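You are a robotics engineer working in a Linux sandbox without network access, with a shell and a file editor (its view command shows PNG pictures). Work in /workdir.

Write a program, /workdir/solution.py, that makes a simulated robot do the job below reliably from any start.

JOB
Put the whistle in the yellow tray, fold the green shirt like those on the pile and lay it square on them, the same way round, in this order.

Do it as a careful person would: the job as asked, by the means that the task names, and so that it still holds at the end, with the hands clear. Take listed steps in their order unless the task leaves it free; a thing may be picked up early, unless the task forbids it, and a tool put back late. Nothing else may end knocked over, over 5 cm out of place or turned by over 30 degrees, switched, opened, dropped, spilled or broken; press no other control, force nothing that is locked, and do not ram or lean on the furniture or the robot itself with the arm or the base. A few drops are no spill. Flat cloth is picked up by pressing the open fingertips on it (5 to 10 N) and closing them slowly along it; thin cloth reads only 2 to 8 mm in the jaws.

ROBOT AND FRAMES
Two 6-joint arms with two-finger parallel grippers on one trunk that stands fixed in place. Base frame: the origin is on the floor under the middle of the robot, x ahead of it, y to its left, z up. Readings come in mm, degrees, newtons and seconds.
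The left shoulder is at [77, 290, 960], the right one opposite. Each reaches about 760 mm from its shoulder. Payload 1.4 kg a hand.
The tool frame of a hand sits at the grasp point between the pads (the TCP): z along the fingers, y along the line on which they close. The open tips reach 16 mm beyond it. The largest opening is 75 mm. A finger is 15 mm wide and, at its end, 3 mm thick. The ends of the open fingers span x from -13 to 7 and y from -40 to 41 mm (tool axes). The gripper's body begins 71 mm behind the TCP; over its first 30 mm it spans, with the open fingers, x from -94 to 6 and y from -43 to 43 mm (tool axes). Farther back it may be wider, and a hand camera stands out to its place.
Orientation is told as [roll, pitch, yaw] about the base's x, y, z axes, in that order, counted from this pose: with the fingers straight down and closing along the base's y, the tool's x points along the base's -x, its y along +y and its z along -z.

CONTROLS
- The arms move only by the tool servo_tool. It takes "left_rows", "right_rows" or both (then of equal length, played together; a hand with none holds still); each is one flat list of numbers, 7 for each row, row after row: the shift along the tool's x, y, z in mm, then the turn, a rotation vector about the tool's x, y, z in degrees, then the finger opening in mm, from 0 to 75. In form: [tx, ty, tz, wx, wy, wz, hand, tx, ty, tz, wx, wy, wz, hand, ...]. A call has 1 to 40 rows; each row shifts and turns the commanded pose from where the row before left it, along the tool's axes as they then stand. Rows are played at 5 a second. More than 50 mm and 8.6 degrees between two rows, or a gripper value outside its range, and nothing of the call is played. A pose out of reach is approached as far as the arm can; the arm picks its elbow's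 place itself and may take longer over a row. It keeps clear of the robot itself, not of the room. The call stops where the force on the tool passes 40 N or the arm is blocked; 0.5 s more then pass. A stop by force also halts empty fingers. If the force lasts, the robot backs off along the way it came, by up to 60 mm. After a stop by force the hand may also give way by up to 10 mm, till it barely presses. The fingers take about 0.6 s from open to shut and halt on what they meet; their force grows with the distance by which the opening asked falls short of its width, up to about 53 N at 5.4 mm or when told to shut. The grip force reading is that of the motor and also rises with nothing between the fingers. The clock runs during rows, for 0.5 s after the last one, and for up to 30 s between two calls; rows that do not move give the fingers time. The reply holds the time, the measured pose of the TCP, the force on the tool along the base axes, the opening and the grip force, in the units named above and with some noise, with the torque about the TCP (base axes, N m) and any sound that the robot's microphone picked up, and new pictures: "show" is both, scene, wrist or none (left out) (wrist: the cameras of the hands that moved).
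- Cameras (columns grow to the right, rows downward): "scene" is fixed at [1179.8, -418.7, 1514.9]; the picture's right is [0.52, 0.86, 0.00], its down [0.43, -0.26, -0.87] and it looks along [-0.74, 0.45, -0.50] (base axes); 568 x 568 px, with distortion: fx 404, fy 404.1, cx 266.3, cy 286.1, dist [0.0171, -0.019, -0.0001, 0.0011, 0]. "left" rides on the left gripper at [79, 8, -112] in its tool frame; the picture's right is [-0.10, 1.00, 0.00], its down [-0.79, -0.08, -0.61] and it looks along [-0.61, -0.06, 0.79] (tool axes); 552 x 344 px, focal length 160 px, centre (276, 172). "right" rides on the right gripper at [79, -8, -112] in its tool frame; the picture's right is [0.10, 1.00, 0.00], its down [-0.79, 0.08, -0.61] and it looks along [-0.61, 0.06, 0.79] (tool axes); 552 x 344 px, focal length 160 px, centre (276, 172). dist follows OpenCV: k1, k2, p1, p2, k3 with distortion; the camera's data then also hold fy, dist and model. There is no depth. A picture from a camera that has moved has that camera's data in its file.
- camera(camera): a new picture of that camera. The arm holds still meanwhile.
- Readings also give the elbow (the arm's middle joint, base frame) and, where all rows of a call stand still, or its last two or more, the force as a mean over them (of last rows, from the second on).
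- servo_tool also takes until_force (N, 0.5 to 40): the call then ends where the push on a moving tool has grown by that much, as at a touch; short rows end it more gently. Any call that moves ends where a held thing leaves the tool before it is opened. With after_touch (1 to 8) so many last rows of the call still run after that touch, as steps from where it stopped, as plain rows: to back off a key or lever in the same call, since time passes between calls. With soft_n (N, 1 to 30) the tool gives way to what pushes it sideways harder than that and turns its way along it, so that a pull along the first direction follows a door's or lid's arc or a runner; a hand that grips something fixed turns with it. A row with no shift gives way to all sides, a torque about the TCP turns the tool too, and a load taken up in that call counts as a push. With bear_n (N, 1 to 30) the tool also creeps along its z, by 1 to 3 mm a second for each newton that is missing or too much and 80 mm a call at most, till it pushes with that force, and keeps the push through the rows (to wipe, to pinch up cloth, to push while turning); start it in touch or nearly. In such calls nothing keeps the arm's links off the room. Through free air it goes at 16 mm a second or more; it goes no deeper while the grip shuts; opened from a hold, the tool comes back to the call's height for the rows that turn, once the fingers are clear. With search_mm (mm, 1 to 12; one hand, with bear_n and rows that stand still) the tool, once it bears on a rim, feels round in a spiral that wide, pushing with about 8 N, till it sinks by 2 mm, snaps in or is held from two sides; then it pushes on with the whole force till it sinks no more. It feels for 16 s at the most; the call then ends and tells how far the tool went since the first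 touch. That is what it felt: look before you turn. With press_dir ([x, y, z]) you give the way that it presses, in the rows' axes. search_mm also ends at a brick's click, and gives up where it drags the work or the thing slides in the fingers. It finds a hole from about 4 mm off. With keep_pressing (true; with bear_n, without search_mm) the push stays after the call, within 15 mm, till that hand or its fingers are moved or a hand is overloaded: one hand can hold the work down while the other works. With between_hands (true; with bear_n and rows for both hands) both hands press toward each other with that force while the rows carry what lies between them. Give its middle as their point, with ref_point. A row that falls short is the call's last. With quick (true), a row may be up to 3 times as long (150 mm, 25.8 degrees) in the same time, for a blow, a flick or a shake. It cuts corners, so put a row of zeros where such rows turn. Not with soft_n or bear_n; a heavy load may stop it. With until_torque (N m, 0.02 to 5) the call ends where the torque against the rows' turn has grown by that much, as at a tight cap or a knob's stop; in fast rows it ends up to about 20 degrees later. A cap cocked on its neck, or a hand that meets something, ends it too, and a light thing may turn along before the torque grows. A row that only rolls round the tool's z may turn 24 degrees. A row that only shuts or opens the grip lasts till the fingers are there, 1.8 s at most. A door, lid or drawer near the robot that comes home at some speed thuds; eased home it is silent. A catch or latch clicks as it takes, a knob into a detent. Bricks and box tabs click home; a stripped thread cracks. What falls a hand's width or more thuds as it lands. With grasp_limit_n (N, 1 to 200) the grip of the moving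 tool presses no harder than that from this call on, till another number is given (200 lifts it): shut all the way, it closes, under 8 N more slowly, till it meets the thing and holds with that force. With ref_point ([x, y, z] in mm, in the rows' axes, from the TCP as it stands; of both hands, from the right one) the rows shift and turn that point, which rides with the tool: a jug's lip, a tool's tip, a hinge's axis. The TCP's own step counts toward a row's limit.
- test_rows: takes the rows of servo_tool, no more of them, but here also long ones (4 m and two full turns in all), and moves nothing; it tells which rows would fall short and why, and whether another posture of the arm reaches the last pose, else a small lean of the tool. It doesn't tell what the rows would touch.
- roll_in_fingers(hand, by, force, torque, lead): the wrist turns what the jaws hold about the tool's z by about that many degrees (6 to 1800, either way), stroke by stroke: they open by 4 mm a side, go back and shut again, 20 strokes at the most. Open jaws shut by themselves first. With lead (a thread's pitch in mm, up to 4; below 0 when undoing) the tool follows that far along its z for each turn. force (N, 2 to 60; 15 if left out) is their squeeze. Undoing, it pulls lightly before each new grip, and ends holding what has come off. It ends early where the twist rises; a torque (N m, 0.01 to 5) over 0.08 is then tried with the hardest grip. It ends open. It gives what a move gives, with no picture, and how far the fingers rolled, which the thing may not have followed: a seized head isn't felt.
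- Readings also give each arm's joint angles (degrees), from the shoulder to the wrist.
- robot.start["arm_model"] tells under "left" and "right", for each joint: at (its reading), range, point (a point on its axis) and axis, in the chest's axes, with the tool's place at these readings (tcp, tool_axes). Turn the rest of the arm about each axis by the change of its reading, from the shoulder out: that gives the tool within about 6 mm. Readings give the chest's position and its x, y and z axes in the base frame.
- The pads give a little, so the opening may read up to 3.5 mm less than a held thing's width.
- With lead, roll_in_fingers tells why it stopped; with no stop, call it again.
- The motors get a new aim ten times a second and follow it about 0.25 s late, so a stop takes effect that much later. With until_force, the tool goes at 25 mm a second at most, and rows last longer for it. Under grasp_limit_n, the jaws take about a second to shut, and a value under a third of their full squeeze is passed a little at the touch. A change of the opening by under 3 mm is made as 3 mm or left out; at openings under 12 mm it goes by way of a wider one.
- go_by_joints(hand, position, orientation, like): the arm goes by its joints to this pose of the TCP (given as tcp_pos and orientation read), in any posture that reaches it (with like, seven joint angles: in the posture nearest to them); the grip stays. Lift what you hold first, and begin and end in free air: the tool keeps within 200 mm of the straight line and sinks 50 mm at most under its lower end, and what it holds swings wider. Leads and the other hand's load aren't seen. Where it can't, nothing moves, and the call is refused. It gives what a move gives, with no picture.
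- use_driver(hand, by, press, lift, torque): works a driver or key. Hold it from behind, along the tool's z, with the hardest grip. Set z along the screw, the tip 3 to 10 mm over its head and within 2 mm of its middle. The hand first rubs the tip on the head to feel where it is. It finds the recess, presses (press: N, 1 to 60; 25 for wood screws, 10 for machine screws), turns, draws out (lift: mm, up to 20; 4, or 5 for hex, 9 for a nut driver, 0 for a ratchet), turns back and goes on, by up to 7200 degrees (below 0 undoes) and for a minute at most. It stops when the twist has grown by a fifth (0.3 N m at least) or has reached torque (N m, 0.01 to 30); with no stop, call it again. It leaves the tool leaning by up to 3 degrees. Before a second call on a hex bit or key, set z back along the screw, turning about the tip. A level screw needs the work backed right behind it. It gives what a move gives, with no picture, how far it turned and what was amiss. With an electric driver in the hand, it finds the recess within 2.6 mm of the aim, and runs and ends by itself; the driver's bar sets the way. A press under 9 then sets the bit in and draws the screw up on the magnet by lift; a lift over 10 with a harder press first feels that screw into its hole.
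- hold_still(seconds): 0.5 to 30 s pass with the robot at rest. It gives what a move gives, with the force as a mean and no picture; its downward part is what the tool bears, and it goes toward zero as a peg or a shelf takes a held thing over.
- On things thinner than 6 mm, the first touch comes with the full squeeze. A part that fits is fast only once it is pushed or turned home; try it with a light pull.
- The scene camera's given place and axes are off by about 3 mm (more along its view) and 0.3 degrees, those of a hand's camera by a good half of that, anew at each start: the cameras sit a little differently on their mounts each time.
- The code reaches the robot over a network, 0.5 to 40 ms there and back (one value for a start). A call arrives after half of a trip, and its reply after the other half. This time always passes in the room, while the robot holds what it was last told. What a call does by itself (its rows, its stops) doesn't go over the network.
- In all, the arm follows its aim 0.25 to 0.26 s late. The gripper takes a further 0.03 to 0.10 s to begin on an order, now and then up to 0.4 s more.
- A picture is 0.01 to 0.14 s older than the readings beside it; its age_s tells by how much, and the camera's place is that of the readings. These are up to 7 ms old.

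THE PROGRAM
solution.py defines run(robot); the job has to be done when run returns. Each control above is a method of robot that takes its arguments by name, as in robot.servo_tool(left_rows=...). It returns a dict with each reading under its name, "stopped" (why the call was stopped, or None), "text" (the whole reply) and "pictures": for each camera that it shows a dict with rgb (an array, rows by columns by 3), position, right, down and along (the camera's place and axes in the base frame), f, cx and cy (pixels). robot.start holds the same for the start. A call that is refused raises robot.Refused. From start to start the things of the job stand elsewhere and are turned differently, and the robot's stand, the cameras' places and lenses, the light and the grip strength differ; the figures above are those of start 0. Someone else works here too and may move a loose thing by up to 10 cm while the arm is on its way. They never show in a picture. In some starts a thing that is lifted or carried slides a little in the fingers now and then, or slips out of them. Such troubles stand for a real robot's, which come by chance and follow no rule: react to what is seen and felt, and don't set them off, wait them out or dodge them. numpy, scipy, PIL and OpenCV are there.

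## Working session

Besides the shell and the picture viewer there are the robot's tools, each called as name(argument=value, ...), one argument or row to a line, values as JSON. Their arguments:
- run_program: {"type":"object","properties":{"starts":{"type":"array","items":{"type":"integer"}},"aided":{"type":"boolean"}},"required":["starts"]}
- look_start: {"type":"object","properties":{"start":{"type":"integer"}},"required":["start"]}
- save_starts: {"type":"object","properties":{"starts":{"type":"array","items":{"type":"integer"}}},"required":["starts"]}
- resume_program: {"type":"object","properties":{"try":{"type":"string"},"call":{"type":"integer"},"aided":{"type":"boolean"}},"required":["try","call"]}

Start 0 reads:
time: 0.0
left_tcp_pos: [311.2, 120.0, 952.5]
left_orientation: [-0.3, 0.1, -0.2]
left_wrist_force: [-0.4, 0.2, 0.7]
left_ft_torque: [0.0, 0.0, 0.02]
left_gripper_width: 74.9
left_finger_force: 0.1
left_joint angles: [31.3, 16.3, 0.0, 92.2, 71.5, 89.8, 31.1]
left_elbow: [139.9, 251.0, 1212.9]
right_tcp_pos: [335.6, -513.6, 952.3]
right_orientation: [-0.6, -0.1, -0.2]
right_wrist_force: [-1.3, 0.4, 0.3]
right_ft_torque: [-0.02, 0.0, -0.01]
right_gripper_width: 74.9
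right_finger_force: 0.0
right_joint angles: [-33.6, 24.8, 0.0, 80.5, 74.3, 90.4, -33.4]
right_elbow: [168.9, -372.1, 1200.0]
chest position: [0.1, 0.0, 960.1]
chest axes: [[1.0, 0.0, 0.0], [0.0, 1.0, 0.0], [0.0, 0.0, 1.0]]
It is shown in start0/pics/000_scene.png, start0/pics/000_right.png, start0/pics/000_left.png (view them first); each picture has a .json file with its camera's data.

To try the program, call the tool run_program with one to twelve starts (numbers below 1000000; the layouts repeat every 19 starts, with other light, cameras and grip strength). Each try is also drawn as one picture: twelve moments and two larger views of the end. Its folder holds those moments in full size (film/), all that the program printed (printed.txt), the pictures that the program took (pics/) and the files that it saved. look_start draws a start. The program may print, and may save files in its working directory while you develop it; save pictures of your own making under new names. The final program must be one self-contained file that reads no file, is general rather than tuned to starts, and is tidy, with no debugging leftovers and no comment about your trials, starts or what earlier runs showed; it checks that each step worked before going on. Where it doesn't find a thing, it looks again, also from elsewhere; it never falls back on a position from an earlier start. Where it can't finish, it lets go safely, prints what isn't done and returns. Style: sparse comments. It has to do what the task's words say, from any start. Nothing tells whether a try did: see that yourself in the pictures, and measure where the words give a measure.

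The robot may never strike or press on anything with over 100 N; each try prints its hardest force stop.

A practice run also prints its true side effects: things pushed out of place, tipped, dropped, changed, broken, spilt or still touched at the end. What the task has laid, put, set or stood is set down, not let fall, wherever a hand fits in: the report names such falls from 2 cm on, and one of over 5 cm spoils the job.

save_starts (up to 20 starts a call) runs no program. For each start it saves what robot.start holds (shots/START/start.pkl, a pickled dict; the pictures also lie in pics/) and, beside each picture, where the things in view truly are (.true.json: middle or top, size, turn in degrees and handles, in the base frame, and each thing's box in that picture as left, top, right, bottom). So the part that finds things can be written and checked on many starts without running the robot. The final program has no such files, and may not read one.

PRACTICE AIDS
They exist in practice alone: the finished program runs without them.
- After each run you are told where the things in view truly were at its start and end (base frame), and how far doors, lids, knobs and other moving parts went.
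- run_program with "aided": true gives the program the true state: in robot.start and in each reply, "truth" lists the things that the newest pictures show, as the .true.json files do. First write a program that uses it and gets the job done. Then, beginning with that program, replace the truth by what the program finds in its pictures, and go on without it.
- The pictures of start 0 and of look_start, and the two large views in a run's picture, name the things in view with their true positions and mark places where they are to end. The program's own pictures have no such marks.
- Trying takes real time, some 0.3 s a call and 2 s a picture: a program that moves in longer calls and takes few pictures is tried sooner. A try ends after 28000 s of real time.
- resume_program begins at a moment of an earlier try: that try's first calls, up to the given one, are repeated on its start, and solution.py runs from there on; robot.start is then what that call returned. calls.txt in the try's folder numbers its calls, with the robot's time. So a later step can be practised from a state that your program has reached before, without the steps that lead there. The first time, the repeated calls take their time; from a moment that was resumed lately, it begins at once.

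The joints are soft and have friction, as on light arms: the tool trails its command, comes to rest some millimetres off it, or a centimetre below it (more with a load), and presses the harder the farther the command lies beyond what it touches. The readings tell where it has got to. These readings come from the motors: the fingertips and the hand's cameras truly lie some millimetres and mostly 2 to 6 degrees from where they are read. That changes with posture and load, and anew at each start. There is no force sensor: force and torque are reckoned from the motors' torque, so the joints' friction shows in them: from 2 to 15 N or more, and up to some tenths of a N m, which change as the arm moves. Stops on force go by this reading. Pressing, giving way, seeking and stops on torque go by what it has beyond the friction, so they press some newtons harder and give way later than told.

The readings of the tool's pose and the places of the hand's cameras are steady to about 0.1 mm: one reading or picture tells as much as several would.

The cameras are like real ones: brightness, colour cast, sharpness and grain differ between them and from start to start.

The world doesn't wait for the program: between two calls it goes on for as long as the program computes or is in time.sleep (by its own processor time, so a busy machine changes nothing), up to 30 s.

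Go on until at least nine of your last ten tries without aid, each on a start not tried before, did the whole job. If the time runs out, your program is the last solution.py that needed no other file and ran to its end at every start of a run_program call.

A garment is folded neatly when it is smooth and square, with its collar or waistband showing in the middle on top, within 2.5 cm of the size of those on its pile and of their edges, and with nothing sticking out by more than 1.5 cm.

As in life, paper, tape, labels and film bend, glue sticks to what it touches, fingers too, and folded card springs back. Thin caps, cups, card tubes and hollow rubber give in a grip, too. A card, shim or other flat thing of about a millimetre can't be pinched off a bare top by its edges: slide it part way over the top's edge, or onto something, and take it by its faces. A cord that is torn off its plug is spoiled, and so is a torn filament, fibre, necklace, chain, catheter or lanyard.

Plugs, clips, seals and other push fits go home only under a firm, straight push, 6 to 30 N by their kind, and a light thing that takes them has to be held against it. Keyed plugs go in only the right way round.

```bash
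cd /workdir; ls -laR . | head -50; for f in start0/pics/*.json; do echo $f; cat $f; echo; done; nproc; python3 -V; python3 -c "import cv2,numpy,scipy;print(cv2.__version__,numpy.__version__,scipy.__version__)"
```

```text
.:
total 16
drwxr-xr-x  4 agent agent 4096 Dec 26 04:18 .
drwxr-xr-x 22 root  root  4096 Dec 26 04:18 ..
drwxr-xr-x  2 agent agent 4096 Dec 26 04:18 pics
drwxr-xr-x  3 agent agent 4096 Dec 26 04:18 start0

./pics:
total 8
drwxr-xr-x 2 agent agent 4096 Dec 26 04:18 .
drwxr-xr-x 4 agent agent 4096 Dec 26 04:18 ..

./start0:
total 12
drwxr-xr-x 3 agent agent 4096 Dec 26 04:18 .
drwxr-xr-x 4 agent agent 4096 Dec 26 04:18 ..
drwxr-xr-x 2 agent agent 4096 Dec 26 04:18 pics

./start0/pics:
total 1188
drwxr-xr-x 2 agent agent   4096 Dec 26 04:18 .
drwxr-xr-x 3 agent agent   4096 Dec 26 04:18 ..
-rw-r--r-- 1 agent agent    198 Jan  1  1970 000_left.json
-rw-r--r-- 1 agent agent 336993 Jan  1  1970 000_left.png
-rw-r--r-- 1 agent agent    197 Jan  1  1970 000_right.json
-rw-r--r-- 1 agent agent 342017 Jan  1  1970 000_right.png
-rw-r--r-- 1 agent agent    275 Jan  1  1970 000_scene.json
-rw-r--r-- 1 agent agent 509286 Jan  1  1970 000_scene.png
start0/pics/000_left.json
{"position": [232.7, 129.3, 1064.8], "right": [0.1017, 0.9948, -0.0042], "down": [0.7884, -0.0781, 0.6102], "along": [0.6067, -0.0654, -0.7922], "f": 160.2, "cx": 276.0, "cy": 172.0, "age_s": 0.042}
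start0/pics/000_right.json
{"position": [256.5, -520.2, 1064.4], "right": [-0.0936, 0.9956, -0.0093], "down": [0.7878, 0.0798, 0.6107], "along": [0.6088, 0.0498, -0.7918], "f": 160.2, "cx": 276.0, "cy": 172.0, "age_s": 0.03}
start0/pics/000_scene.json
{"position": [1179.8, -418.7, 1514.9], "right": [0.5156, 0.8568, 0.0], "down": [0.4296, -0.2585, -0.8652], "along": [-0.7413, 0.4461, -0.5014], "f": 404.0, "cx": 266.3, "cy": 286.1, "fy": 404.1, "dist": [0.0171, -0.019, -0.0001, 0.0011, 0], "model": "radial", "age_s": 0.021}
2
Python 3.13.15
4.12.0 2.3.5 1.16.1
```

View /workdir/start0/pics/000_scene.png

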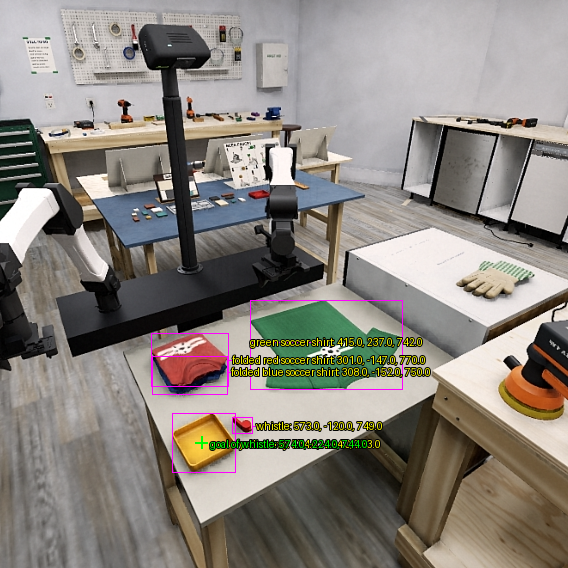

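View /workdir/start0/pics/000_left.png

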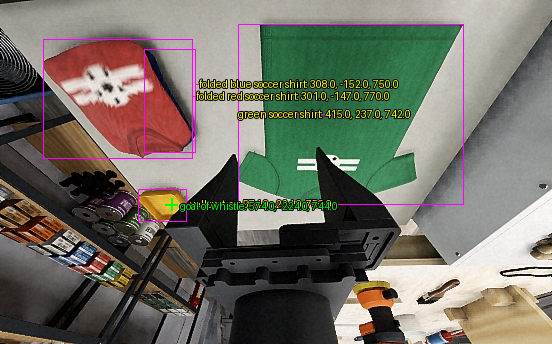

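View /workdir/start0/pics/000_right.png

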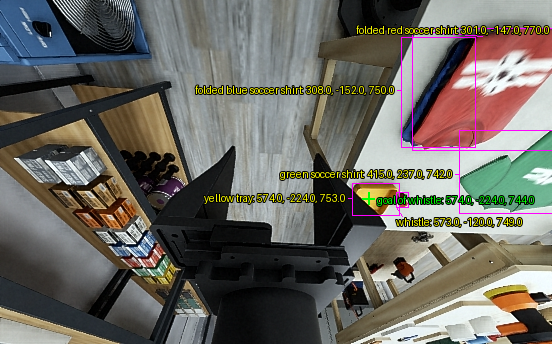

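save_starts(
  starts=[0,1,2,3,4,5,6,7,8,9,10,11,12,13,14,15,16,17,18],
)

```text
shots/0: start.pkl, pics/000_scene.true.json, pics/000_right.true.json, pics/000_left.true.json
shots/1: start.pkl, pics/000_scene.true.json, pics/000_right.true.json, pics/000_left.true.json
shots/2: start.pkl, pics/000_scene.true.json, pics/000_right.true.json, pics/000_left.true.json
shots/3: start.pkl, pics/000_scene.true.json, pics/000_right.true.json, pics/000_left.true.json
shots/4: start.pkl, pics/000_scene.true.json, pics/000_right.true.json, pics/000_left.true.json
shots/5: start.pkl, pics/000_scene.true.json, pics/000_right.true.json, pics/000_left.true.json
shots/6: start.pkl, pics/000_scene.true.json, pics/000_right.true.json, pics/000_left.true.json
shots/7: start.pkl, pics/000_scene.true.json, pics/000_right.true.json, pics/000_left.true.json
shots/8: start.pkl, pics/000_scene.true.json, pics/000_right.true.json, pics/000_left.true.json
shots/9: start.pkl, pics/000_scene.true.json, pics/000_right.true.json, pics/000_left.true.json
shots/10: start.pkl, pics/000_scene.true.json, pics/000_right.true.json, pics/000_left.true.json
shots/11: start.pkl, pics/000_scene.true.json, pics/000_right.true.json, pics/000_left.true.json
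shots/12: start.pkl, pics/000_scene.true.json, pics/000_right.true.json, pics/000_left.true.json
shots/13: start.pkl, pics/000_scene.true.json, pics/000_right.true.json, pics/000_left.true.json
shots/14: start.pkl, pics/000_scene.true.json, pics/000_right.true.json, pics/000_left.true.json
shots/15: start.pkl, pics/000_scene.true.json, pics/000_right.true.json, pics/000_left.true.json
shots/16: start.pkl, pics/000_scene.true.json, pics/000_right.true.json, pics/000_left.true.json
shots/17: start.pkl, pics/000_scene.true.json, pics/000_right.true.json, pics/000_left.true.json
shots/18: start.pkl, pics/000_scene.true.json, pics/000_right.true.json, pics/000_left.true.json
```

```bash
cd /workdir; ls -R shots/0; cat shots/0/pics/000_scene.true.json; echo; python3 -c "
import pickle,pprint,numpy as np
d=pickle.load(open('shots/0/start.pkl','rb'))
for k,v in d.items():
    if k=='pictures':
        for c,p in v.items(): print(c,{a:(b.shape if a=='rgb' else b) for a,b in p.items()})
    else: print(k,v)
"
python3 -c "
import json
for s in range(19):
    t=json.load(open(f'shots/{s}/pics/000_scene.true.json'))
    print(s,json.dumps(t)[:1500])
"
```

```text
shots/0:
pics
start.pkl

shots/0/pics:
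000_left.json
000_left.png
000_left.true.json
000_right.json
000_right.png
000_right.true.json
000_scene.json
000_scene.png
000_scene.true.json
{"time_s": 0.0, "things": [{"name": "whistle", "centre": [573.0, -120.0, 749.0], "size": [55.0, 23.0, 18.0], "yaw": -167.0, "tilt": 0, "foot_top_z": [740.0, 758.0], "box": [232, 417, 252, 433]}, {"name": "tray", "top": [574.0, -224.0, 744.0], "size": [104.0, 104.0], "yaw": -87.0}, {"name": "green soccer shirt", "centre": [415.0, 237.0, 742.0], "corners": [[222.0, 402.0, 742.0], [199.0, 102.0, 742.0], [498.0, 0.0, 743.0], [533.0, 459.0, 743.0]], "top_z": 749.0, "own_corners": [[222.0, 402.0, 742.0], [199.0, 102.0, 742.0], [498.0, 0.0, 743.0], [533.0, 459.0, 743.0]], "lies_open": 1.0, "neck": [594.0, 223.0, 742.0], "box": [250, 300, 402, 389]}, {"name": "folded red soccer shirt", "centre": [301.0, -147.0, 770.0], "size": [180.0, 199.0, 20.0], "yaw": -85.0, "tilt": 0, "foot_top_z": [760.0, 781.0], "box": [151, 333, 228, 386]}, {"name": "folded blue soccer shirt", "centre": [308.0, -152.0, 750.0], "size": [180.0, 199.0, 20.0], "yaw": -87.0, "tilt": 0, "foot_top_z": [737.0, 762.0], "box": [152, 356, 227, 394]}, {"name": "yellow tray", "centre": [574.0, -224.0, 753.0], "size": [110.0, 110.0, 26.0], "yaw": -87.0, "tilt": 0, "foot_top_z": [740.0, 766.0], "box": [172, 413, 235, 472]}]}
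stopped None
text time: 0.0
left_tcp_pos: [311.2, 120.0, 952.5]
left_orientation: [-0.3, 0.1, -0.2]
left_wrist_force: [-0.4, 0.2, 0.7]
left_ft_torque: [0.0, 0.0, 0.02]
left_gripper_width: 74.9
left_finger_force: 0.1
left_joint angles: [31.3, 16.3, 0.0, 92.2, 71.5, 89.8, 31.1]
left_elbow: [139.9, 251.0, 1212.9]
right_tcp_pos: [335.6, -513.6, 952.3]
right_orientation: [-0.6, -0.1, -0.2]
right_wrist_force: [-1.3, 0.4, 0.3]
right_ft_torque: [-0.02, 0.0, -0.01]
right_gripper_width: 74.9
right_finger_force: 0.0
right_joint angles: [-33.6, 24.8, 0.0, 80.5, 74.3, 90.4, -33.4]
right_elbow: [168.9, -372.1, 1200.0]
chest position: [0.1, 0.0, 960.1]
chest axes: [[1.0, 0.0, 0.0], [0.0, 1.0, 0.0], [0.0, 0.0, 1.0]]
time 0.0
left_tcp_pos [311.2, 120.0, 952.5]
left_orientation [-0.3, 0.1, -0.2]
left_wrist_force [-0.4, 0.2, 0.7]
left_ft_torque [0.0, 0.0, 0.02]
left_gripper_width 74.9
left_finger_force 0.1
left_joint angles [31.3, 16.3, 0.0, 92.2, 71.5, 89.8, 31.1]
left_elbow [139.9, 251.0, 1212.9]
right_tcp_pos [335.6, -513.6, 952.3]
right_orientation [-0.6, -0.1, -0.2]
right_wrist_force [-1.3, 0.4, 0.3]
right_ft_torque [-0.02, 0.0, -0.01]
right_gripper_width 74.9
right_finger_force 0.0
right_joint angles [-33.6, 24.8, 0.0, 80.5, 74.3, 90.4, -33.4]
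right_elbow [168.9, -372.1, 1200.0]
chest position [0.1, 0.0, 960.1]
chest axes [[1.0, 0.0, 0.0], [0.0, 1.0, 0.0], [0.0, 0.0, 1.0]]
scene {'position': array([1179.8, -418.7, 1514.9]), 'right': array([0.5156, 0.8568, 0.    ]), 'down': array([ 0.4296, -0.2585, -0.8652]), 'along': array([-0.7413,  0.4461, -0.5014]), 'f': 404.0, 'cx': 266.3, 'cy': 286.1, 'fy': 404.1, 'dist': array([ 0.0171, -0.019 , -0.0001,  0.0011,  0.    ]), 'model': 'radial', 'age_s': 0.021, 'rgb': (568, 568, 3)}
right {'position': array([ 256.5, -520.2, 1064.4]), 'right': array([-0.0936,  0.9956, -0.0093]), 'down': array([0.7878, 0.0798, 0.6107]), 'along': array([ 0.6088,  0.0498, -0.7918]), 'f': 160.2, 'cx': 276.0, 'cy': 172.0, 'age_s': 0.03, 'rgb': (344, 552, 3)}
left {'position': array([ 232.7,  129.3, 1064.8]), 'right': array([ 0.1017,  0.9948, -0.0042]), 'down': array([ 0.7884, -0.0781,  0.6102]), 'along': array([ 0.6067, -0.0654, -0.7922]), 'f': 160.2, 'cx': 276.0, 'cy': 172.0, 'age_s': 0.042, 'rgb': (344, 552, 3)}
arm_model {'left': {'at': [31.25, 16.28, 0.0, 92.16, 71.47, 89.75, 31.08], 'range': [[-148.0, 173.0], [-88.0, 118.0], [0.0, 0.0], [2.0, 175.0], [-88.0, 88.0], [2.0, 178.0], [-118.0, 118.0]], 'point': [[60.0, 300.0, -40.9], [77.1, 289.6, 0.0], [77.1, 289.6, 0.0], [140.3, 251.2, 253.4], [355.3, 120.8, 232.9], [389.1, 100.2, 158.9], [355.3, 120.6, 123.6]], 'axis': [[0.0, 0.0, -1.0], [0.5188, 0.8549, 0.0], [0.0, 0.0, 0.0], [0.5188, 0.8549, 0.0], [0.5188, 0.8549, 0.0], [0.8549, -0.5188, 0.0016], [0.0009, 0.0045, 1.0]], 'slides': [False, False, False, False, False, False, False], 'tcp': [311.2, 120.1, -7.4], 'tool_axes': [[-1.0, 0.0031, 0.0009], [0.0031, 1.0, -0.0046], [-0.0009, -0.0045, -1.0]]}, 'right': {'at': [-33.59, 24.83, 0.0, 80.5, 74.28, 90.43, -33.42], 'range': [[-148.0, 173.0], [-88.0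, 118.0], [0.0, 0.0], [2.0, 175.0], [-88.0, 88.0], [2.0, 178.0], [-118.0, 118.0]], 'point': [[60.0, -300.0, -40.9], [76.7, -311.0, 0.0], [76.7, -311.0, 0.0], [169.0, -372.4, 239.6], [379.1, -511.9, 232.7], [412.4, -534.0, 159.0], [379.5, -512.5, 123.4]], 'axis': [[0.0, 0.0, 1.0], [0.5532, 0.8331, 0.0], [0.0, 0.0, 0.0], [0.5532, 0.8331, 0.0], [0.5532, 0.8331, 0.0], [-0.833, 0.5532, -0.0069], [0.0015, -0.0101, -0.9999]], 'slides': [False, False, False, False, False, False, False], 'tcp': [335.7, -513.7, -7.7], 'tool_axes': [[-1.0, 0.0029, -0.0016], [0.0029, 0.9999, -0.0101], [0.0015, -0.0101, -0.9999]]}}
0 {"time_s": 0.0, "things": [{"name": "whistle", "centre": [573.0, -120.0, 749.0], "size": [55.0, 23.0, 18.0], "yaw": -167.0, "tilt": 0, "foot_top_z": [740.0, 758.0], "box": [232, 417, 252, 433]}, {"name": "tray", "top": [574.0, -224.0, 744.0], "size": [104.0, 104.0], "yaw": -87.0}, {"name": "green soccer shirt", "centre": [415.0, 237.0, 742.0], "corners": [[222.0, 402.0, 742.0], [199.0, 102.0, 742.0], [498.0, 0.0, 743.0], [533.0, 459.0, 743.0]], "top_z": 749.0, "own_corners": [[222.0, 402.0, 742.0], [199.0, 102.0, 742.0], [498.0, 0.0, 743.0], [533.0, 459.0, 743.0]], "lies_open": 1.0, "neck": [594.0, 223.0, 742.0], "box": [250, 300, 402, 389]}, {"name": "folded red soccer shirt", "centre": [301.0, -147.0, 770.0], "size": [180.0, 199.0, 20.0], "yaw": -85.0, "tilt": 0, "foot_top_z": [760.0, 781.0], "box": [151, 333, 228, 386]}, {"name": "folded blue soccer shirt", "centre": [308.0, -152.0, 750.0], "size": [180.0, 199.0, 20.0], "yaw": -87.0, "tilt": 0, "foot_top_z": [737.0, 762.0], "box": [152, 356, 227, 394]}, {"name": "yellow tray", "centre": [574.0, -224.0, 753.0], "size": [110.0, 110.0, 26.0], "yaw": -87.0, "tilt": 0, "foot_top_z": [740.0, 766.0], "box": [172, 413, 235, 472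]}]}
1 {"time_s": 0.0, "things": [{"name": "whistle", "centre": [591.0, -101.0, 749.0], "size": [55.0, 23.0, 18.0], "yaw": -58.0, "tilt": 0, "foot_top_z": [740.0, 758.0], "box": [165, 380, 176, 391]}, {"name": "tray", "top": [515.0, -239.0, 744.0], "size": [104.0, 104.0], "yaw": -91.0}, {"name": "green soccer shirt", "centre": [387.0, 200.0, 742.0], "corners": [[494.0, 427.0, 743.0], [186.0, 356.0, 742.0], [178.0, 55.0, 742.0], [482.0, -33.0, 743.0]], "top_z": 749.0, "own_corners": [[186.0, 356.0, 742.0], [178.0, 55.0, 742.0], [482.0, -33.0, 743.0], [494.0, 427.0, 743.0]], "lies_open": 1.0, "neck": [567.0, 195.0, 742.0], "box": [181, 316, 289, 370]}, {"name": "folded red soccer shirt", "centre": [284.0, -223.0, 770.0], "size": [180.0, 199.0, 20.0], "yaw": -83.0, "tilt": 0, "foot_top_z": [760.0, 781.0], "box": [108, 331, 154, 360]}, {"name": "folded blue soccer shirt", "centre": [291.0, -226.0, 750.0], "size": [180.0, 199.0, 20.0], "yaw": -86.0, "tilt": 0, "foot_top_z": [737.0, 762.0], "box": [108, 345, 153, 365]}, {"name": "yellow tray", "centre": [515.0, -239.0, 753.0], "size": [110.0, 110.0, 26.0], "yaw": -91.0, "tilt": 0, "foot_top_z": [740.0, 766.0], "box": [114, 367, 146, 393]}]}
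2 {"time_s": 0.0, "things": [{"name": "whistle", "centre": [489.0, -19.0, 749.0], "size": [55.0, 23.0, 18.0], "yaw": -124.0, "tilt": 0, "foot_top_z": [740.0, 758.0], "box": [270, 439, 290, 453]}, {"name": "tray", "top": [575.0, -148.0, 744.0], "size": [104.0, 104.0], "yaw": -73.0}, {"name": "green soccer shirt", "centre": [375.0, 297.0, 742.0], "corners": [[474.0, 528.0, 743.0], [169.0, 446.0, 742.0], [171.0, 145.0, 742.0], [478.0, 68.0, 743.0]], "top_z": 749.0, "own_corners": [[169.0, 446.0, 742.0], [171.0, 145.0, 742.0], [478.0, 68.0, 743.0], [474.0, 528.0, 743.0]], "lies_open": 1.0, "neck": [555.0, 299.0, 742.0], "box": [225, 317, 379, 425]}, {"name": "folded red soccer shirt", "centre": [296.0, -81.0, 770.0], "size": [180.0, 199.0, 20.0], "yaw": -106.0, "tilt": 0, "foot_top_z": [760.0, 781.0], "box": [159, 390, 246, 455]}, {"name": "folded blue soccer shirt", "centre": [297.0, -90.0, 750.0], "size": [180.0, 199.0, 20.0], "yaw": -109.0, "tilt": 0, "foot_top_z": [737.0, 762.0], "box": [160, 418, 245, 464]}, {"name": "yellow tray", "centre": [575.0, -148.0, 753.0], "size": [110.0, 110.0, 26.0], "yaw": -73.0, "tilt": 0, "foot_top_z": [740.0, 766.0], "box": [246, 470, 306, 527]}]}
3 {"time_s": 0.0, "things": [{"name": "whistle", "centre": [494.0, -65.0, 749.0], "size": [55.0, 23.0, 18.0], "yaw": 34.0, "tilt": 0, "foot_top_z": [740.0, 758.0], "box": [211, 435, 229, 445]}, {"name": "tray", "top": [623.0, -126.0, 744.0], "size": [104.0, 104.0], "yaw": -118.0}, {"name": "green soccer shirt", "centre": [423.0, 250.0, 742.0], "corners": [[463.0, 498.0, 743.0], [187.0, 345.0, 742.0], [262.0, 53.0, 742.0], [578.0, 52.0, 743.0]], "top_z": 749.0, "own_corners": [[187.0, 345.0, 742.0], [262.0, 53.0, 742.0], [578.0, 52.0, 743.0], [463.0, 498.0, 743.0]], "lies_open": 1.0, "neck": [597.0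, 295.0, 742.0], "box": [211, 331, 342, 440]}, {"name": "folded red soccer shirt", "centre": [292.0, -154.0, 770.0], "size": [180.0, 199.0, 20.0], "yaw": -91.0, "tilt": 0, "foot_top_z": [760.0, 781.0], "box": [125, 377, 193, 442]}, {"name": "folded blue soccer shirt", "centre": [298.0, -161.0, 750.0], "size": [180.0, 199.0, 20.0], "yaw": -93.0, "tilt": 0, "foot_top_z": [737.0, 762.0], "box": [126, 405, 193, 448]}, {"name": "yellow tray", "centre": [623.0, -126.0, 753.0], "size": [110.0, 110.0, 26.0], "yaw": -118.0, "tilt": 0, "foot_top_z": [740.0, 766.0], "box": [205, 464, 249, 515]}]}
4 {"time_s": 0.0, "things": [{"name": "whistle", "centre": [529.0, -203.0, 749.0], "size": [55.0, 23.0, 18.0], "yaw": 38.0, "tilt": 0, "foot_top_z": [740.0, 758.0], "box": [270, 448, 287, 458]}, {"name": "tray", "top": [568.0, -321.0, 744.0], "size": [104.0, 104.0], "yaw": -84.0}, {"name": "green soccer shirt", "centre": [422.0, 163.0, 742.0], "corners": [[491.0, 404.0, 743.0], [199.0, 285.0, 742.0], [239.0, -14.0, 742.0], [552.0, -52.0, 743.0]], "top_z": 749.0, "own_corners": [[199.0, 285.0, 742.0], [239.0, -14.0, 742.0], [552.0, -52.0, 743.0], [491.0, 404.0, 743.0]], "lies_open": 1.0, "neck": [600.0, 186.0, 742.0], "box": [253, 320, 370, 425]}, {"name": "folded red soccer shirt", "centre": [354.0, -232.0, 770.0], "size": [180.0, 199.0, 20.0], "yaw": -86.0, "tilt": 0, "foot_top_z": [760.0, 781.0], "box": [199, 392, 265, 456]}, {"name": "folded blue soccer shirt", "centre": [361.0, -237.0, 750.0], "size": [180.0, 199.0, 20.0], "yaw": -88.0, "tilt": 0, "foot_top_z": [737.0, 762.0], "box": [200, 421, 266, 461]}]}
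5 {"time_s": 0.0, "things": [{"name": "whistle", "centre": [586.0, -102.0, 749.0], "size": [55.0, 23.0, 18.0], "yaw": -101.0, "tilt": 0, "foot_top_z": [740.0, 758.0], "box": [373, 457, 395, 482]}, {"name": "tray", "top": [552.0, -244.0, 744.0], "size": [104.0, 104.0], "yaw": -86.0}, {"name": "green soccer shirt", "centre": [401.0, 193.0, 742.0], "corners": [[506.0, 421.0, 743.0], [198.0, 347.0, 742.0], [193.0, 46.0, 742.0], [498.0, -39.0, 743.0]], "top_z": 749.0, "own_corners": [[198.0, 347.0, 742.0], [193.0, 46.0, 742.0], [498.0, -39.0, 743.0], [506.0, 421.0, 743.0]], "lies_open": 1.0, "neck": [581.0, 190.0, 742.0], "box": [283, 294, 479, 425]}, {"name": "folded red soccer shirt", "centre": [299.0, -187.0, 770.0], "size": [180.0, 199.0, 20.0], "yaw": -96.0, "tilt": 0, "foot_top_z": [760.0, 781.0], "box": [184, 363, 293, 446]}, {"name": "folded blue soccer shirt", "centre": [304.0, -194.0, 750.0], "size": [180.0, 199.0, 20.0], "yaw": -98.0, "tilt": 0, "foot_top_z": [737.0, 762.0], "box": [185, 398, 293, 457]}, {"name": "yellow tray", "centre": [552.0, -244.0, 753.0], "size": [110.0, 110.0, 26.0], "yaw": -86.0, "tilt": 0, "foot_top_z": [740.0, 766.0], "box": [271, 462, 360, 548]}]}
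6 {"time_s": 0.0, "things": [{"name": "whistle", "centre": [392.0, -68.0, 749.0], "size": [55.0, 23.0, 18.0], "yaw": -157.0, "tilt": 0, "foot_top_z": [740.0, 758.0], "box": [147, 376, 159, 385]}, {"name": "tray", "top": [584.0, -145.0, 744.0], "size": [104.0, 104.0], "yaw": -117.0}, {"name": "green soccer shirt", "centre": [396.0, 194.0, 742.0], "corners": [[483.0, 430.0, 743.0], [182.0, 332.0, 742.0], [200.0, 32.0, 742.0], [510.0, -29.0, 743.0]], "top_z": 749.0, "own_corners": [[182.0, 332.0, 742.0], [200.0, 32.0, 742.0], [510.0, -29.0, 743.0], [483.0, 430.0, 743.0]], "lies_open": 1.0, "neck": [576.0, 205.0, 742.0], "box": [168, 326, 283, 399]}, {"name": "folded red soccer shirt", "centre": [284.0, -210.0, 770.0], "size": [180.0, 199.0, 20.0], "yaw": -86.0, "tilt": 0, "foot_top_z": [760.0, 781.0], "box": [83, 351, 136, 391]}, {"name": "folded blue soccer shirt", "centre": [292.0, -216.0, 750.0], "size": [180.0, 199.0, 20.0], "yaw": -89.0, "tilt": 0, "foot_top_z": [737.0, 762.0], "box": [84, 368, 136, 397]}, {"name": "yellow tray", "centre": [584.0, -145.0, 753.0], "size": [110.0, 110.0, 26.0], "yaw": -117.0, "tilt": 0, "foot_top_z": [740.0, 766.0], "box": [124, 407, 164, 437]}]}
7 {"time_s": 0.0, "things": [{"name": "whistle", "centre": [488.0, -174.0, 749.0], "size": [55.0, 23.0, 18.0], "yaw": -104.0, "tilt": 0, "foot_top_z": [740.0, 758.0], "box": [247, 428, 262, 441]}, {"name": "tray", "top": [604.0, -303.0, 744.0], "size": [104.0, 104.0], "yaw": -79.0}, {"name": "green soccer shirt", "centre": [434.0, 131.0, 742.0], "corners": [[523.0, 366.0, 743.0], [221.0, 271.0, 742.0], [237.0, -30.0, 742.0], [547.0, -93.0, 743.0]], "top_z": 749.0, "own_corners": [[221.0, 271.0, 742.0], [237.0, -30.0, 742.0], [547.0, -93.0, 743.0], [523.0, 366.0, 743.0]], "lies_open": 1.0, "neck":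 [614.0, 141.0, 742.0], "box": [236, 326, 360, 430]}, {"name": "folded red soccer shirt", "centre": [311.0, -252.0, 770.0], "size": [180.0, 199.0, 20.0], "yaw": -86.0, "tilt": 0, "foot_top_z": [760.0, 781.0], "box": [166, 381, 233, 444]}, {"name": "folded blue soccer shirt", "centre": [318.0, -257.0, 750.0], "size": [180.0, 199.0, 20.0], "yaw": -88.0, "tilt": 0, "foot_top_z": [737.0, 762.0], "box": [168, 410, 234, 449]}]}
8 {"time_s": 0.0, "things": [{"name": "whistle", "centre": [560.0, -67.0, 749.0], "size": [55.0, 23.0, 18.0], "yaw": -17.0, "tilt": 0, "foot_top_z": [740.0, 758.0], "box": [348, 431, 366, 443]}, {"name": "tray", "top": [558.0, -276.0, 744.0], "size": [104.0, 104.0], "yaw": -90.0}, {"name": "green soccer shirt", "centre": [420.0, 185.0, 742.0], "corners": [[435.0, 436.0, 743.0], [176.0, 255.0, 742.0], [281.0, -28.0, 742.0], [595.0, 4.0, 743.0]], "top_z": 749.0, "own_corners": [[176.0, 255.0, 742.0], [281.0, -28.0, 742.0], [595.0, 4.0, 743.0], [435.0, 436.0, 743.0]], "lies_open": 1.0, "neck": [589.0, 247.0, 742.0], "box": [277, 328, 391, 427]}, {"name": "folded red soccer shirt", "centre": [272.0, -139.0, 770.0], "size": [180.0, 199.0, 20.0], "yaw": -96.0, "tilt": 0, "foot_top_z": [760.0, 781.0], "box": [226, 396, 295, 454]}, {"name": "folded blue soccer shirt", "centre": [277.0, -146.0, 750.0], "size": [180.0, 199.0, 20.0], "yaw": -98.0, "tilt": 0, "foot_top_z": [737.0, 762.0], "box": [227, 422, 296, 459]}, {"name": "yellow tray", "centre": [558.0, -276.0, 753.0], "size": [110.0, 110.0, 26.0], "yaw": -90.0, "tilt": 0, "foot_top_z": [740.0, 766.0], "box": [315, 471, 361, 519]}]}
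9 {"time_s": 0.0, "things": [{"name": "whistle", "centre": [534.0, 32.0, 749.0], "size": [55.0, 23.0, 18.0], "yaw": 8.0, "tilt": 0, "foot_top_z": [740.0, 758.0], "box": [212, 428, 224, 441]}, {"name": "tray", "top": [529.0, -114.0, 744.0], "size": [104.0, 104.0], "yaw": -104.0}, {"name": "green soccer shirt", "centre": [384.0, 276.0, 742.0], "corners": [[465.0, 514.0, 743.0], [167.0, 409.0, 742.0], [192.0, 109.0, 742.0], [504.0, 56.0, 743.0]], "top_z": 749.0, "own_corners": [[167.0, 409.0, 742.0], [192.0, 109.0, 742.0], [504.0, 56.0, 743.0], [465.0, 514.0, 743.0]], "lies_open": 1.0, "neck": [563.0, 292.0, 742.0], "box": [203, 327, 320, 425]}, {"name": "folded red soccer shirt", "centre": [291.0, -79.0, 770.0], "size": [180.0, 199.0, 20.0], "yaw": -73.0, "tilt": 0, "foot_top_z": [760.0, 781.0], "box": [133, 366, 193, 418]}, {"name": "folded blue soccer shirt", "centre": [299.0, -79.0, 750.0], "size": [180.0, 199.0, 20.0], "yaw": -75.0, "tilt": 0, "foot_top_z": [737.0, 762.0], "box": [135, 392, 194, 423]}, {"name": "yellow tray", "centre": [529.0, -114.0, 753.0], "size": [110.0, 110.0, 26.0], "yaw": -104.0, "tilt": 0, "foot_top_z": [740.0, 766.0], "box": [158, 432, 195, 473]}]}
10 {"time_s": 0.0, "things": [{"name": "whistle", "centre": [628.0, 13.0, 749.0], "size": [55.0, 23.0, 18.0], "yaw": -18.0, "tilt": 0, "foot_top_z": [740.0, 758.0], "box": [209, 450, 216, 467]}, {"name": "tray", "top": [516.0, -105.0, 744.0], "size": [104.0, 104.0], "yaw": -86.0}, {"name": "green soccer shirt", "centre": [439.0, 294.0, 742.0], "corners": [[493.0, 539.0, 743.0], [208.0, 401.0, 742.0], [267.0, 106.0, 742.0], [583.0, 88.0, 743.0]], "top_z": 749.0, "own_corners": [[208.0, 401.0, 742.0], [267.0, 106.0, 742.0], [583.0, 88.0, 743.0], [493.0, 539.0, 743.0]], "lies_open": 1.0, "neck": [615.0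, 329.0, 742.0], "box": [206, 339, 318, 439]}, {"name": "folded red soccer shirt", "centre": [284.0, -88.0, 770.0], "size": [180.0, 199.0, 20.0], "yaw": -77.0, "tilt": 0, "foot_top_z": [760.0, 781.0], "box": [133, 366, 187, 415]}, {"name": "folded blue soccer shirt", "centre": [291.0, -90.0, 750.0], "size": [180.0, 199.0, 20.0], "yaw": -80.0, "tilt": 0, "foot_top_z": [737.0, 762.0], "box": [135, 389, 187, 420]}, {"name": "yellow tray", "centre": [516.0, -105.0, 753.0], "size": [110.0, 110.0, 26.0], "yaw": -86.0, "tilt": 0, "foot_top_z": [740.0, 766.0], "box": [153, 424, 191, 465]}]}
11 {"time_s": 0.0, "things": [{"name": "whistle", "centre": [589.0, 6.0, 749.0], "size": [55.0, 23.0, 18.0], "yaw": -17.0, "tilt": 0, "foot_top_z": [740.0, 758.0], "box": [209, 419, 221, 433]}, {"name": "tray", "top": [538.0, -165.0, 744.0], "size": [104.0, 104.0], "yaw": -78.0}, {"name": "green soccer shirt", "centre": [399.0, 286.0, 742.0], "corners": [[488.0, 521.0, 743.0], [186.0, 426.0, 742.0], [202.0, 125.0, 742.0], [512.0, 62.0, 743.0]], "top_z": 749.0, "own_corners": [[186.0, 426.0, 742.0], [202.0, 125.0, 742.0], [512.0, 62.0, 743.0], [488.0, 521.0, 743.0]], "lies_open": 1.0, "neck": [579.0, 296.0, 742.0], "box": [182, 329, 332, 408]}, {"name": "folded red soccer shirt", "centre": [297.0, -85.0, 770.0], "size": [180.0, 199.0, 20.0], "yaw": -94.0, "tilt": 0, "foot_top_z": [760.0, 781.0], "box": [100, 362, 171, 405]}, {"name": "folded blue soccer shirt", "centre": [302.0, -92.0, 750.0], "size": [180.0, 199.0, 20.0], "yaw": -96.0, "tilt": 0, "foot_top_z": [737.0, 762.0], "box": [100, 380, 170, 413]}, {"name": "yellow tray", "centre": [538.0, -165.0, 753.0], "size": [110.0, 110.0, 26.0], "yaw": -78.0, "tilt": 0, "foot_top_z": [740.0, 766.0], "box": [119, 418, 176, 459]}]}
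12 {"time_s": 0.0, "things": [{"name": "whistle", "centre": [492.0, -128.0, 749.0], "size": [55.0, 23.0, 18.0], "yaw": -102.0, "tilt": 0, "foot_top_z": [740.0, 758.0], "box": [156, 379, 172, 388]}, {"name": "tray", "top": [663.0, -154.0, 744.0], "size": [104.0, 104.0], "yaw": -75.0}, {"name": "green soccer shirt", "centre": [445.0, 230.0, 742.0], "corners": [[532.0, 466.0, 743.0], [231.0, 368.0, 742.0], [249.0, 68.0, 742.0], [559.0, 7.0, 743.0]], "top_z": 749.0, "own_corners": [[231.0, 368.0, 742.0], [249.0, 68.0, 742.0], [559.0, 7.0, 743.0], [532.0, 466.0, 743.0]], "lies_open": 1.0, "neck": [625.0, 241.0, 742.0], "box": [196, 315, 312, 385]}, {"name": "folded red soccer shirt", "centre": [319.0, -176.0, 770.0], "size": [180.0, 199.0, 20.0], "yaw": -93.0, "tilt": 0, "foot_top_z": [760.0, 781.0], "box": [115, 338, 166, 374]}, {"name": "folded blue soccer shirt", "centre": [324.0, -182.0, 750.0], "size": [180.0, 199.0, 20.0], "yaw": -96.0, "tilt": 0, "foot_top_z": [737.0, 762.0], "box": [115, 351, 165, 380]}]}
13 {"time_s": 0.0, "things": [{"name": "whistle", "centre": [524.0, -142.0, 749.0], "size": [55.0, 23.0, 18.0], "yaw": 125.0, "tilt": 0, "foot_top_z": [740.0, 758.0]}, {"name": "tray", "top": [640.0, -194.0, 744.0], "size": [104.0, 104.0], "yaw": -90.0}, {"name": "green soccer shirt", "centre": [472.0, 251.0, 742.0], "corners": [[538.0, 493.0, 743.0], [247.0, 369.0, 742.0], [291.0, 72.0, 742.0], [606.0, 38.0, 743.0]], "top_z": 749.0, "own_corners": [[247.0, 369.0, 742.0], [291.0, 72.0, 742.0], [606.0, 38.0, 743.0], [538.0, 493.0, 743.0]], "lies_open": 1.0, "neck": [650.0, 277.0, 742.0], "box": [144, 299, 211, 332]}, {"name": "folded red soccer shirt", "centre": [335.0, -110.0, 770.0], "size": [180.0, 199.0, 20.0], "yaw": -92.0, "tilt": 0, "foot_top_z": [760.0, 781.0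], "box": [129, 291, 160, 305]}, {"name": "folded blue soccer shirt", "centre": [340.0, -117.0, 750.0], "size": [180.0, 199.0, 20.0], "yaw": -94.0, "tilt": 0, "foot_top_z": [737.0, 762.0], "box": [128, 296, 159, 308]}]}
14 {"time_s": 0.0, "things": [{"name": "whistle", "centre": [552.0, -174.0, 749.0], "size": [55.0, 23.0, 18.0], "yaw": -25.0, "tilt": 0, "foot_top_z": [740.0, 758.0], "box": [202, 376, 208, 390]}, {"name": "tray", "top": [540.0, -295.0, 744.0], "size": [104.0, 104.0], "yaw": -78.0}, {"name": "green soccer shirt", "centre": [434.0, 140.0, 742.0], "corners": [[521.0, 376.0, 743.0], [220.0, 278.0, 742.0], [238.0, -22.0, 742.0], [548.0, -83.0, 743.0]], "top_z": 749.0, "own_corners": [[220.0, 278.0, 742.0], [238.0, -22.0, 742.0], [548.0, -83.0, 743.0], [521.0, 376.0, 743.0]], "lies_open": 1.0, "neck": [614.0, 151.0, 742.0], "box": [224, 309, 328, 380]}, {"name": "folded red soccer shirt", "centre": [315.0, -189.0, 770.0], "size": [180.0, 199.0, 20.0], "yaw": -89.0, "tilt": 0, "foot_top_z": [760.0, 781.0], "box": [170, 323, 214, 358]}, {"name": "folded blue soccer shirt", "centre": [322.0, -196.0, 750.0], "size": [180.0, 199.0, 20.0], "yaw": -92.0, "tilt": 0, "foot_top_z": [737.0, 762.0], "box": [171, 346, 213, 362]}, {"name": "yellow tray", "centre": [540.0, -295.0, 753.0], "size": [110.0, 110.0, 26.0], "yaw": -78.0, "tilt": 0, "foot_top_z": [740.0, 766.0], "box": [153, 371, 190, 406]}]}
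15 {"time_s": 0.0, "things": [{"name": "whistle", "centre": [508.0, -174.0, 749.0], "size": [55.0, 23.0, 18.0], "yaw": 76.0, "tilt": 0, "foot_top_z": [740.0, 758.0], "box": [259, 438, 275, 454]}, {"name": "tray", "top": [629.0, -235.0, 744.0], "size": [104.0, 104.0], "yaw": -67.0}, {"name": "green soccer shirt", "centre": [403.0, 101.0, 742.0], "corners": [[500.0, 333.0, 743.0], [196.0, 249.0, 742.0], [200.0, -52.0, 743.0], [507.0, -128.0, 743.0]], "top_z": 749.0, "own_corners": [[196.0, 249.0, 742.0], [200.0, -52.0, 743.0], [507.0, -128.0, 743.0], [500.0, 333.0, 743.0]], "lies_open": 1.0, "neck": [583.0, 104.0, 742.0], "box": [222, 326, 357, 436]}, {"name": "folded red soccer shirt", "centre": [273.0, -266.0, 770.0], "size": [180.0, 199.0, 20.0], "yaw": -96.0, "tilt": 0, "foot_top_z": [760.0, 781.0], "box": [149, 386, 223, 455]}, {"name": "folded blue soccer shirt", "centre": [278.0, -273.0, 750.0], "size": [180.0, 199.0, 20.0], "yaw": -98.0, "tilt": 0, "foot_top_z": [737.0, 762.0], "box": [150, 418, 224, 461]}]}
16 {"time_s": 0.0, "things": [{"name": "whistle", "centre": [478.0, -6.0, 749.0], "size": [55.0, 23.0, 18.0], "yaw": -48.0, "tilt": 0, "foot_top_z": [740.0, 758.0], "box": [153, 403, 160, 416]}, {"name": "tray", "top": [597.0, -139.0, 744.0], "size": [104.0, 104.0], "yaw": -114.0}, {"name": "green soccer shirt", "centre": [380.0, 260.0, 742.0], "corners": [[469.0, 496.0, 743.0], [167.0, 400.0, 742.0], [183.0, 99.0, 743.0], [493.0, 36.0, 743.0]], "top_z": 748.0, "own_corners": [[167.0, 400.0, 742.0], [183.0, 99.0, 743.0], [493.0, 36.0, 743.0], [469.0, 496.0, 743.0]], "lies_open": 1.0, "neck": [560.0, 270.0, 742.0], "box": [155, 336, 273, 409]}, {"name": "folded red soccer shirt", "centre": [283.0, -130.0, 770.0], "size": [180.0, 199.0, 20.0], "yaw": -86.0, "tilt":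 0, "foot_top_z": [760.0, 781.0], "box": [78, 368, 134, 407]}, {"name": "folded blue soccer shirt", "centre": [290.0, -135.0, 750.0], "size": [180.0, 199.0, 20.0], "yaw": -89.0, "tilt": 0, "foot_top_z": [737.0, 762.0], "box": [79, 385, 134, 413]}, {"name": "yellow tray", "centre": [597.0, -139.0, 753.0], "size": [110.0, 110.0, 26.0], "yaw": -114.0, "tilt": 0, "foot_top_z": [740.0, 766.0], "box": [112, 428, 148, 459]}]}
17 {"time_s": 0.0, "things": [{"name": "whistle", "centre": [543.0, -62.0, 749.0], "size": [55.0, 23.0, 18.0], "yaw": -63.0, "tilt": 0, "foot_top_z": [740.0, 758.0], "box": [198, 347, 210, 357]}, {"name": "tray", "top": [563.0, -209.0, 744.0], "size": [104.0, 104.0], "yaw": -81.0}, {"name": "green soccer shirt", "centre": [394.0, 225.0, 742.0], "corners": [[486.0, 459.0, 743.0], [183.0, 368.0, 742.0], [195.0, 67.0, 742.0], [503.0, -1.0, 743.0]], "top_z": 749.0, "own_corners": [[183.0, 368.0, 742.0], [195.0, 67.0, 742.0], [503.0, -1.0, 743.0], [486.0, 459.0, 743.0]], "lies_open": 1.0, "neck": [574.0, 232.0, 742.0], "box": [216, 298, 318, 350]}, {"name": "folded red soccer shirt", "centre": [301.0, -177.0, 770.0], "size": [180.0, 199.0, 20.0], "yaw": -91.0, "tilt": 0, "foot_top_z": [760.0, 781.0], "box": [154, 309, 194, 334]}, {"name": "folded blue soccer shirt", "centre": [307.0, -183.0, 750.0], "size": [180.0, 199.0, 20.0], "yaw": -93.0, "tilt": 0, "foot_top_z": [737.0, 762.0], "box": [152, 327, 193, 338]}, {"name": "yellow tray", "centre": [563.0, -209.0, 753.0], "size": [110.0, 110.0, 26.0], "yaw": -81.0, "tilt": 0, "foot_top_z": [740.0, 766.0], "box": [148, 347, 182, 375]}]}
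18 {"time_s": 0.0, "things": [{"name": "whistle", "centre": [634.0, -24.0, 749.0], "size": [55.0, 23.0, 18.0], "yaw": 161.0, "tilt": 0, "foot_top_z": [740.0, 758.0], "box": [288, 425, 304, 445]}, {"name": "tray", "top": [540.0, -261.0, 744.0], "size": [104.0, 104.0], "yaw": -92.0}, {"name": "green soccer shirt", "centre": [404.0, 185.0, 742.0], "corners": [[438.0, 434.0, 743.0], [166.0, 273.0, 742.0], [249.0, -16.0, 742.0], [565.0, -8.0, 743.0]], "top_z": 749.0, "own_corners": [[166.0, 273.0, 742.0], [249.0, -16.0, 742.0], [565.0, -8.0, 743.0], [438.0, 434.0, 743.0]], "lies_open": 1.0, "neck": [578.0, 235.0, 742.0], "box": [207, 320, 375, 420]}, {"name": "folded red soccer shirt", "centre": [313.0, -219.0, 770.0], "size": [180.0, 199.0, 20.0], "yaw": -90.0, "tilt": 0, "foot_top_z": [760.0, 781.0], "box": [102, 366, 193, 422]}, {"name": "folded blue soccer shirt", "centre": [319.0, -225.0, 750.0], "size": [180.0, 199.0, 20.0], "yaw": -93.0, "tilt": 0, "foot_top_z": [737.0, 762.0], "box": [103, 390, 193, 431]}, {"name": "yellow tray", "centre": [540.0, -261.0, 753.0], "size": [110.0, 110.0, 26.0], "yaw": -92.0, "tilt": 0, "foot_top_z": [740.0, 766.0], "box": [147, 429, 215, 483]}]}
```

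```bash
cd /workdir; mkdir -p dev; python3 -c "
import cv2,numpy as np
ims=[cv2.imread(f'shots/{s}/pics/000_scene.png') for s in range(19)]
print([i.shape for i in ims])
ims=[cv2.resize(i,(568,568)) for i in ims]+[np.zeros((568,568,3),np.uint8)]*5
for k in range(4):
    cv2.imwrite(f'dev/m{k}.png',np.vstack([np.hstack(ims[k*6:k*6+3]),np.hstack(ims[k*6+3:k*6+6])]))
"
```

```text
[(568, 568, 3), (568, 568, 3), (568, 568, 3), (568, 568, 3), (568, 568, 3), (568, 568, 3), (568, 568, 3), (568, 568, 3), (568, 568, 3), (568, 568, 3), (568, 568, 3), (568, 568, 3), (568, 568, 3), (568, 568, 3), (568, 568, 3), (568, 568, 3), (568, 568, 3), (568, 568, 3), (568, 568, 3)]
```

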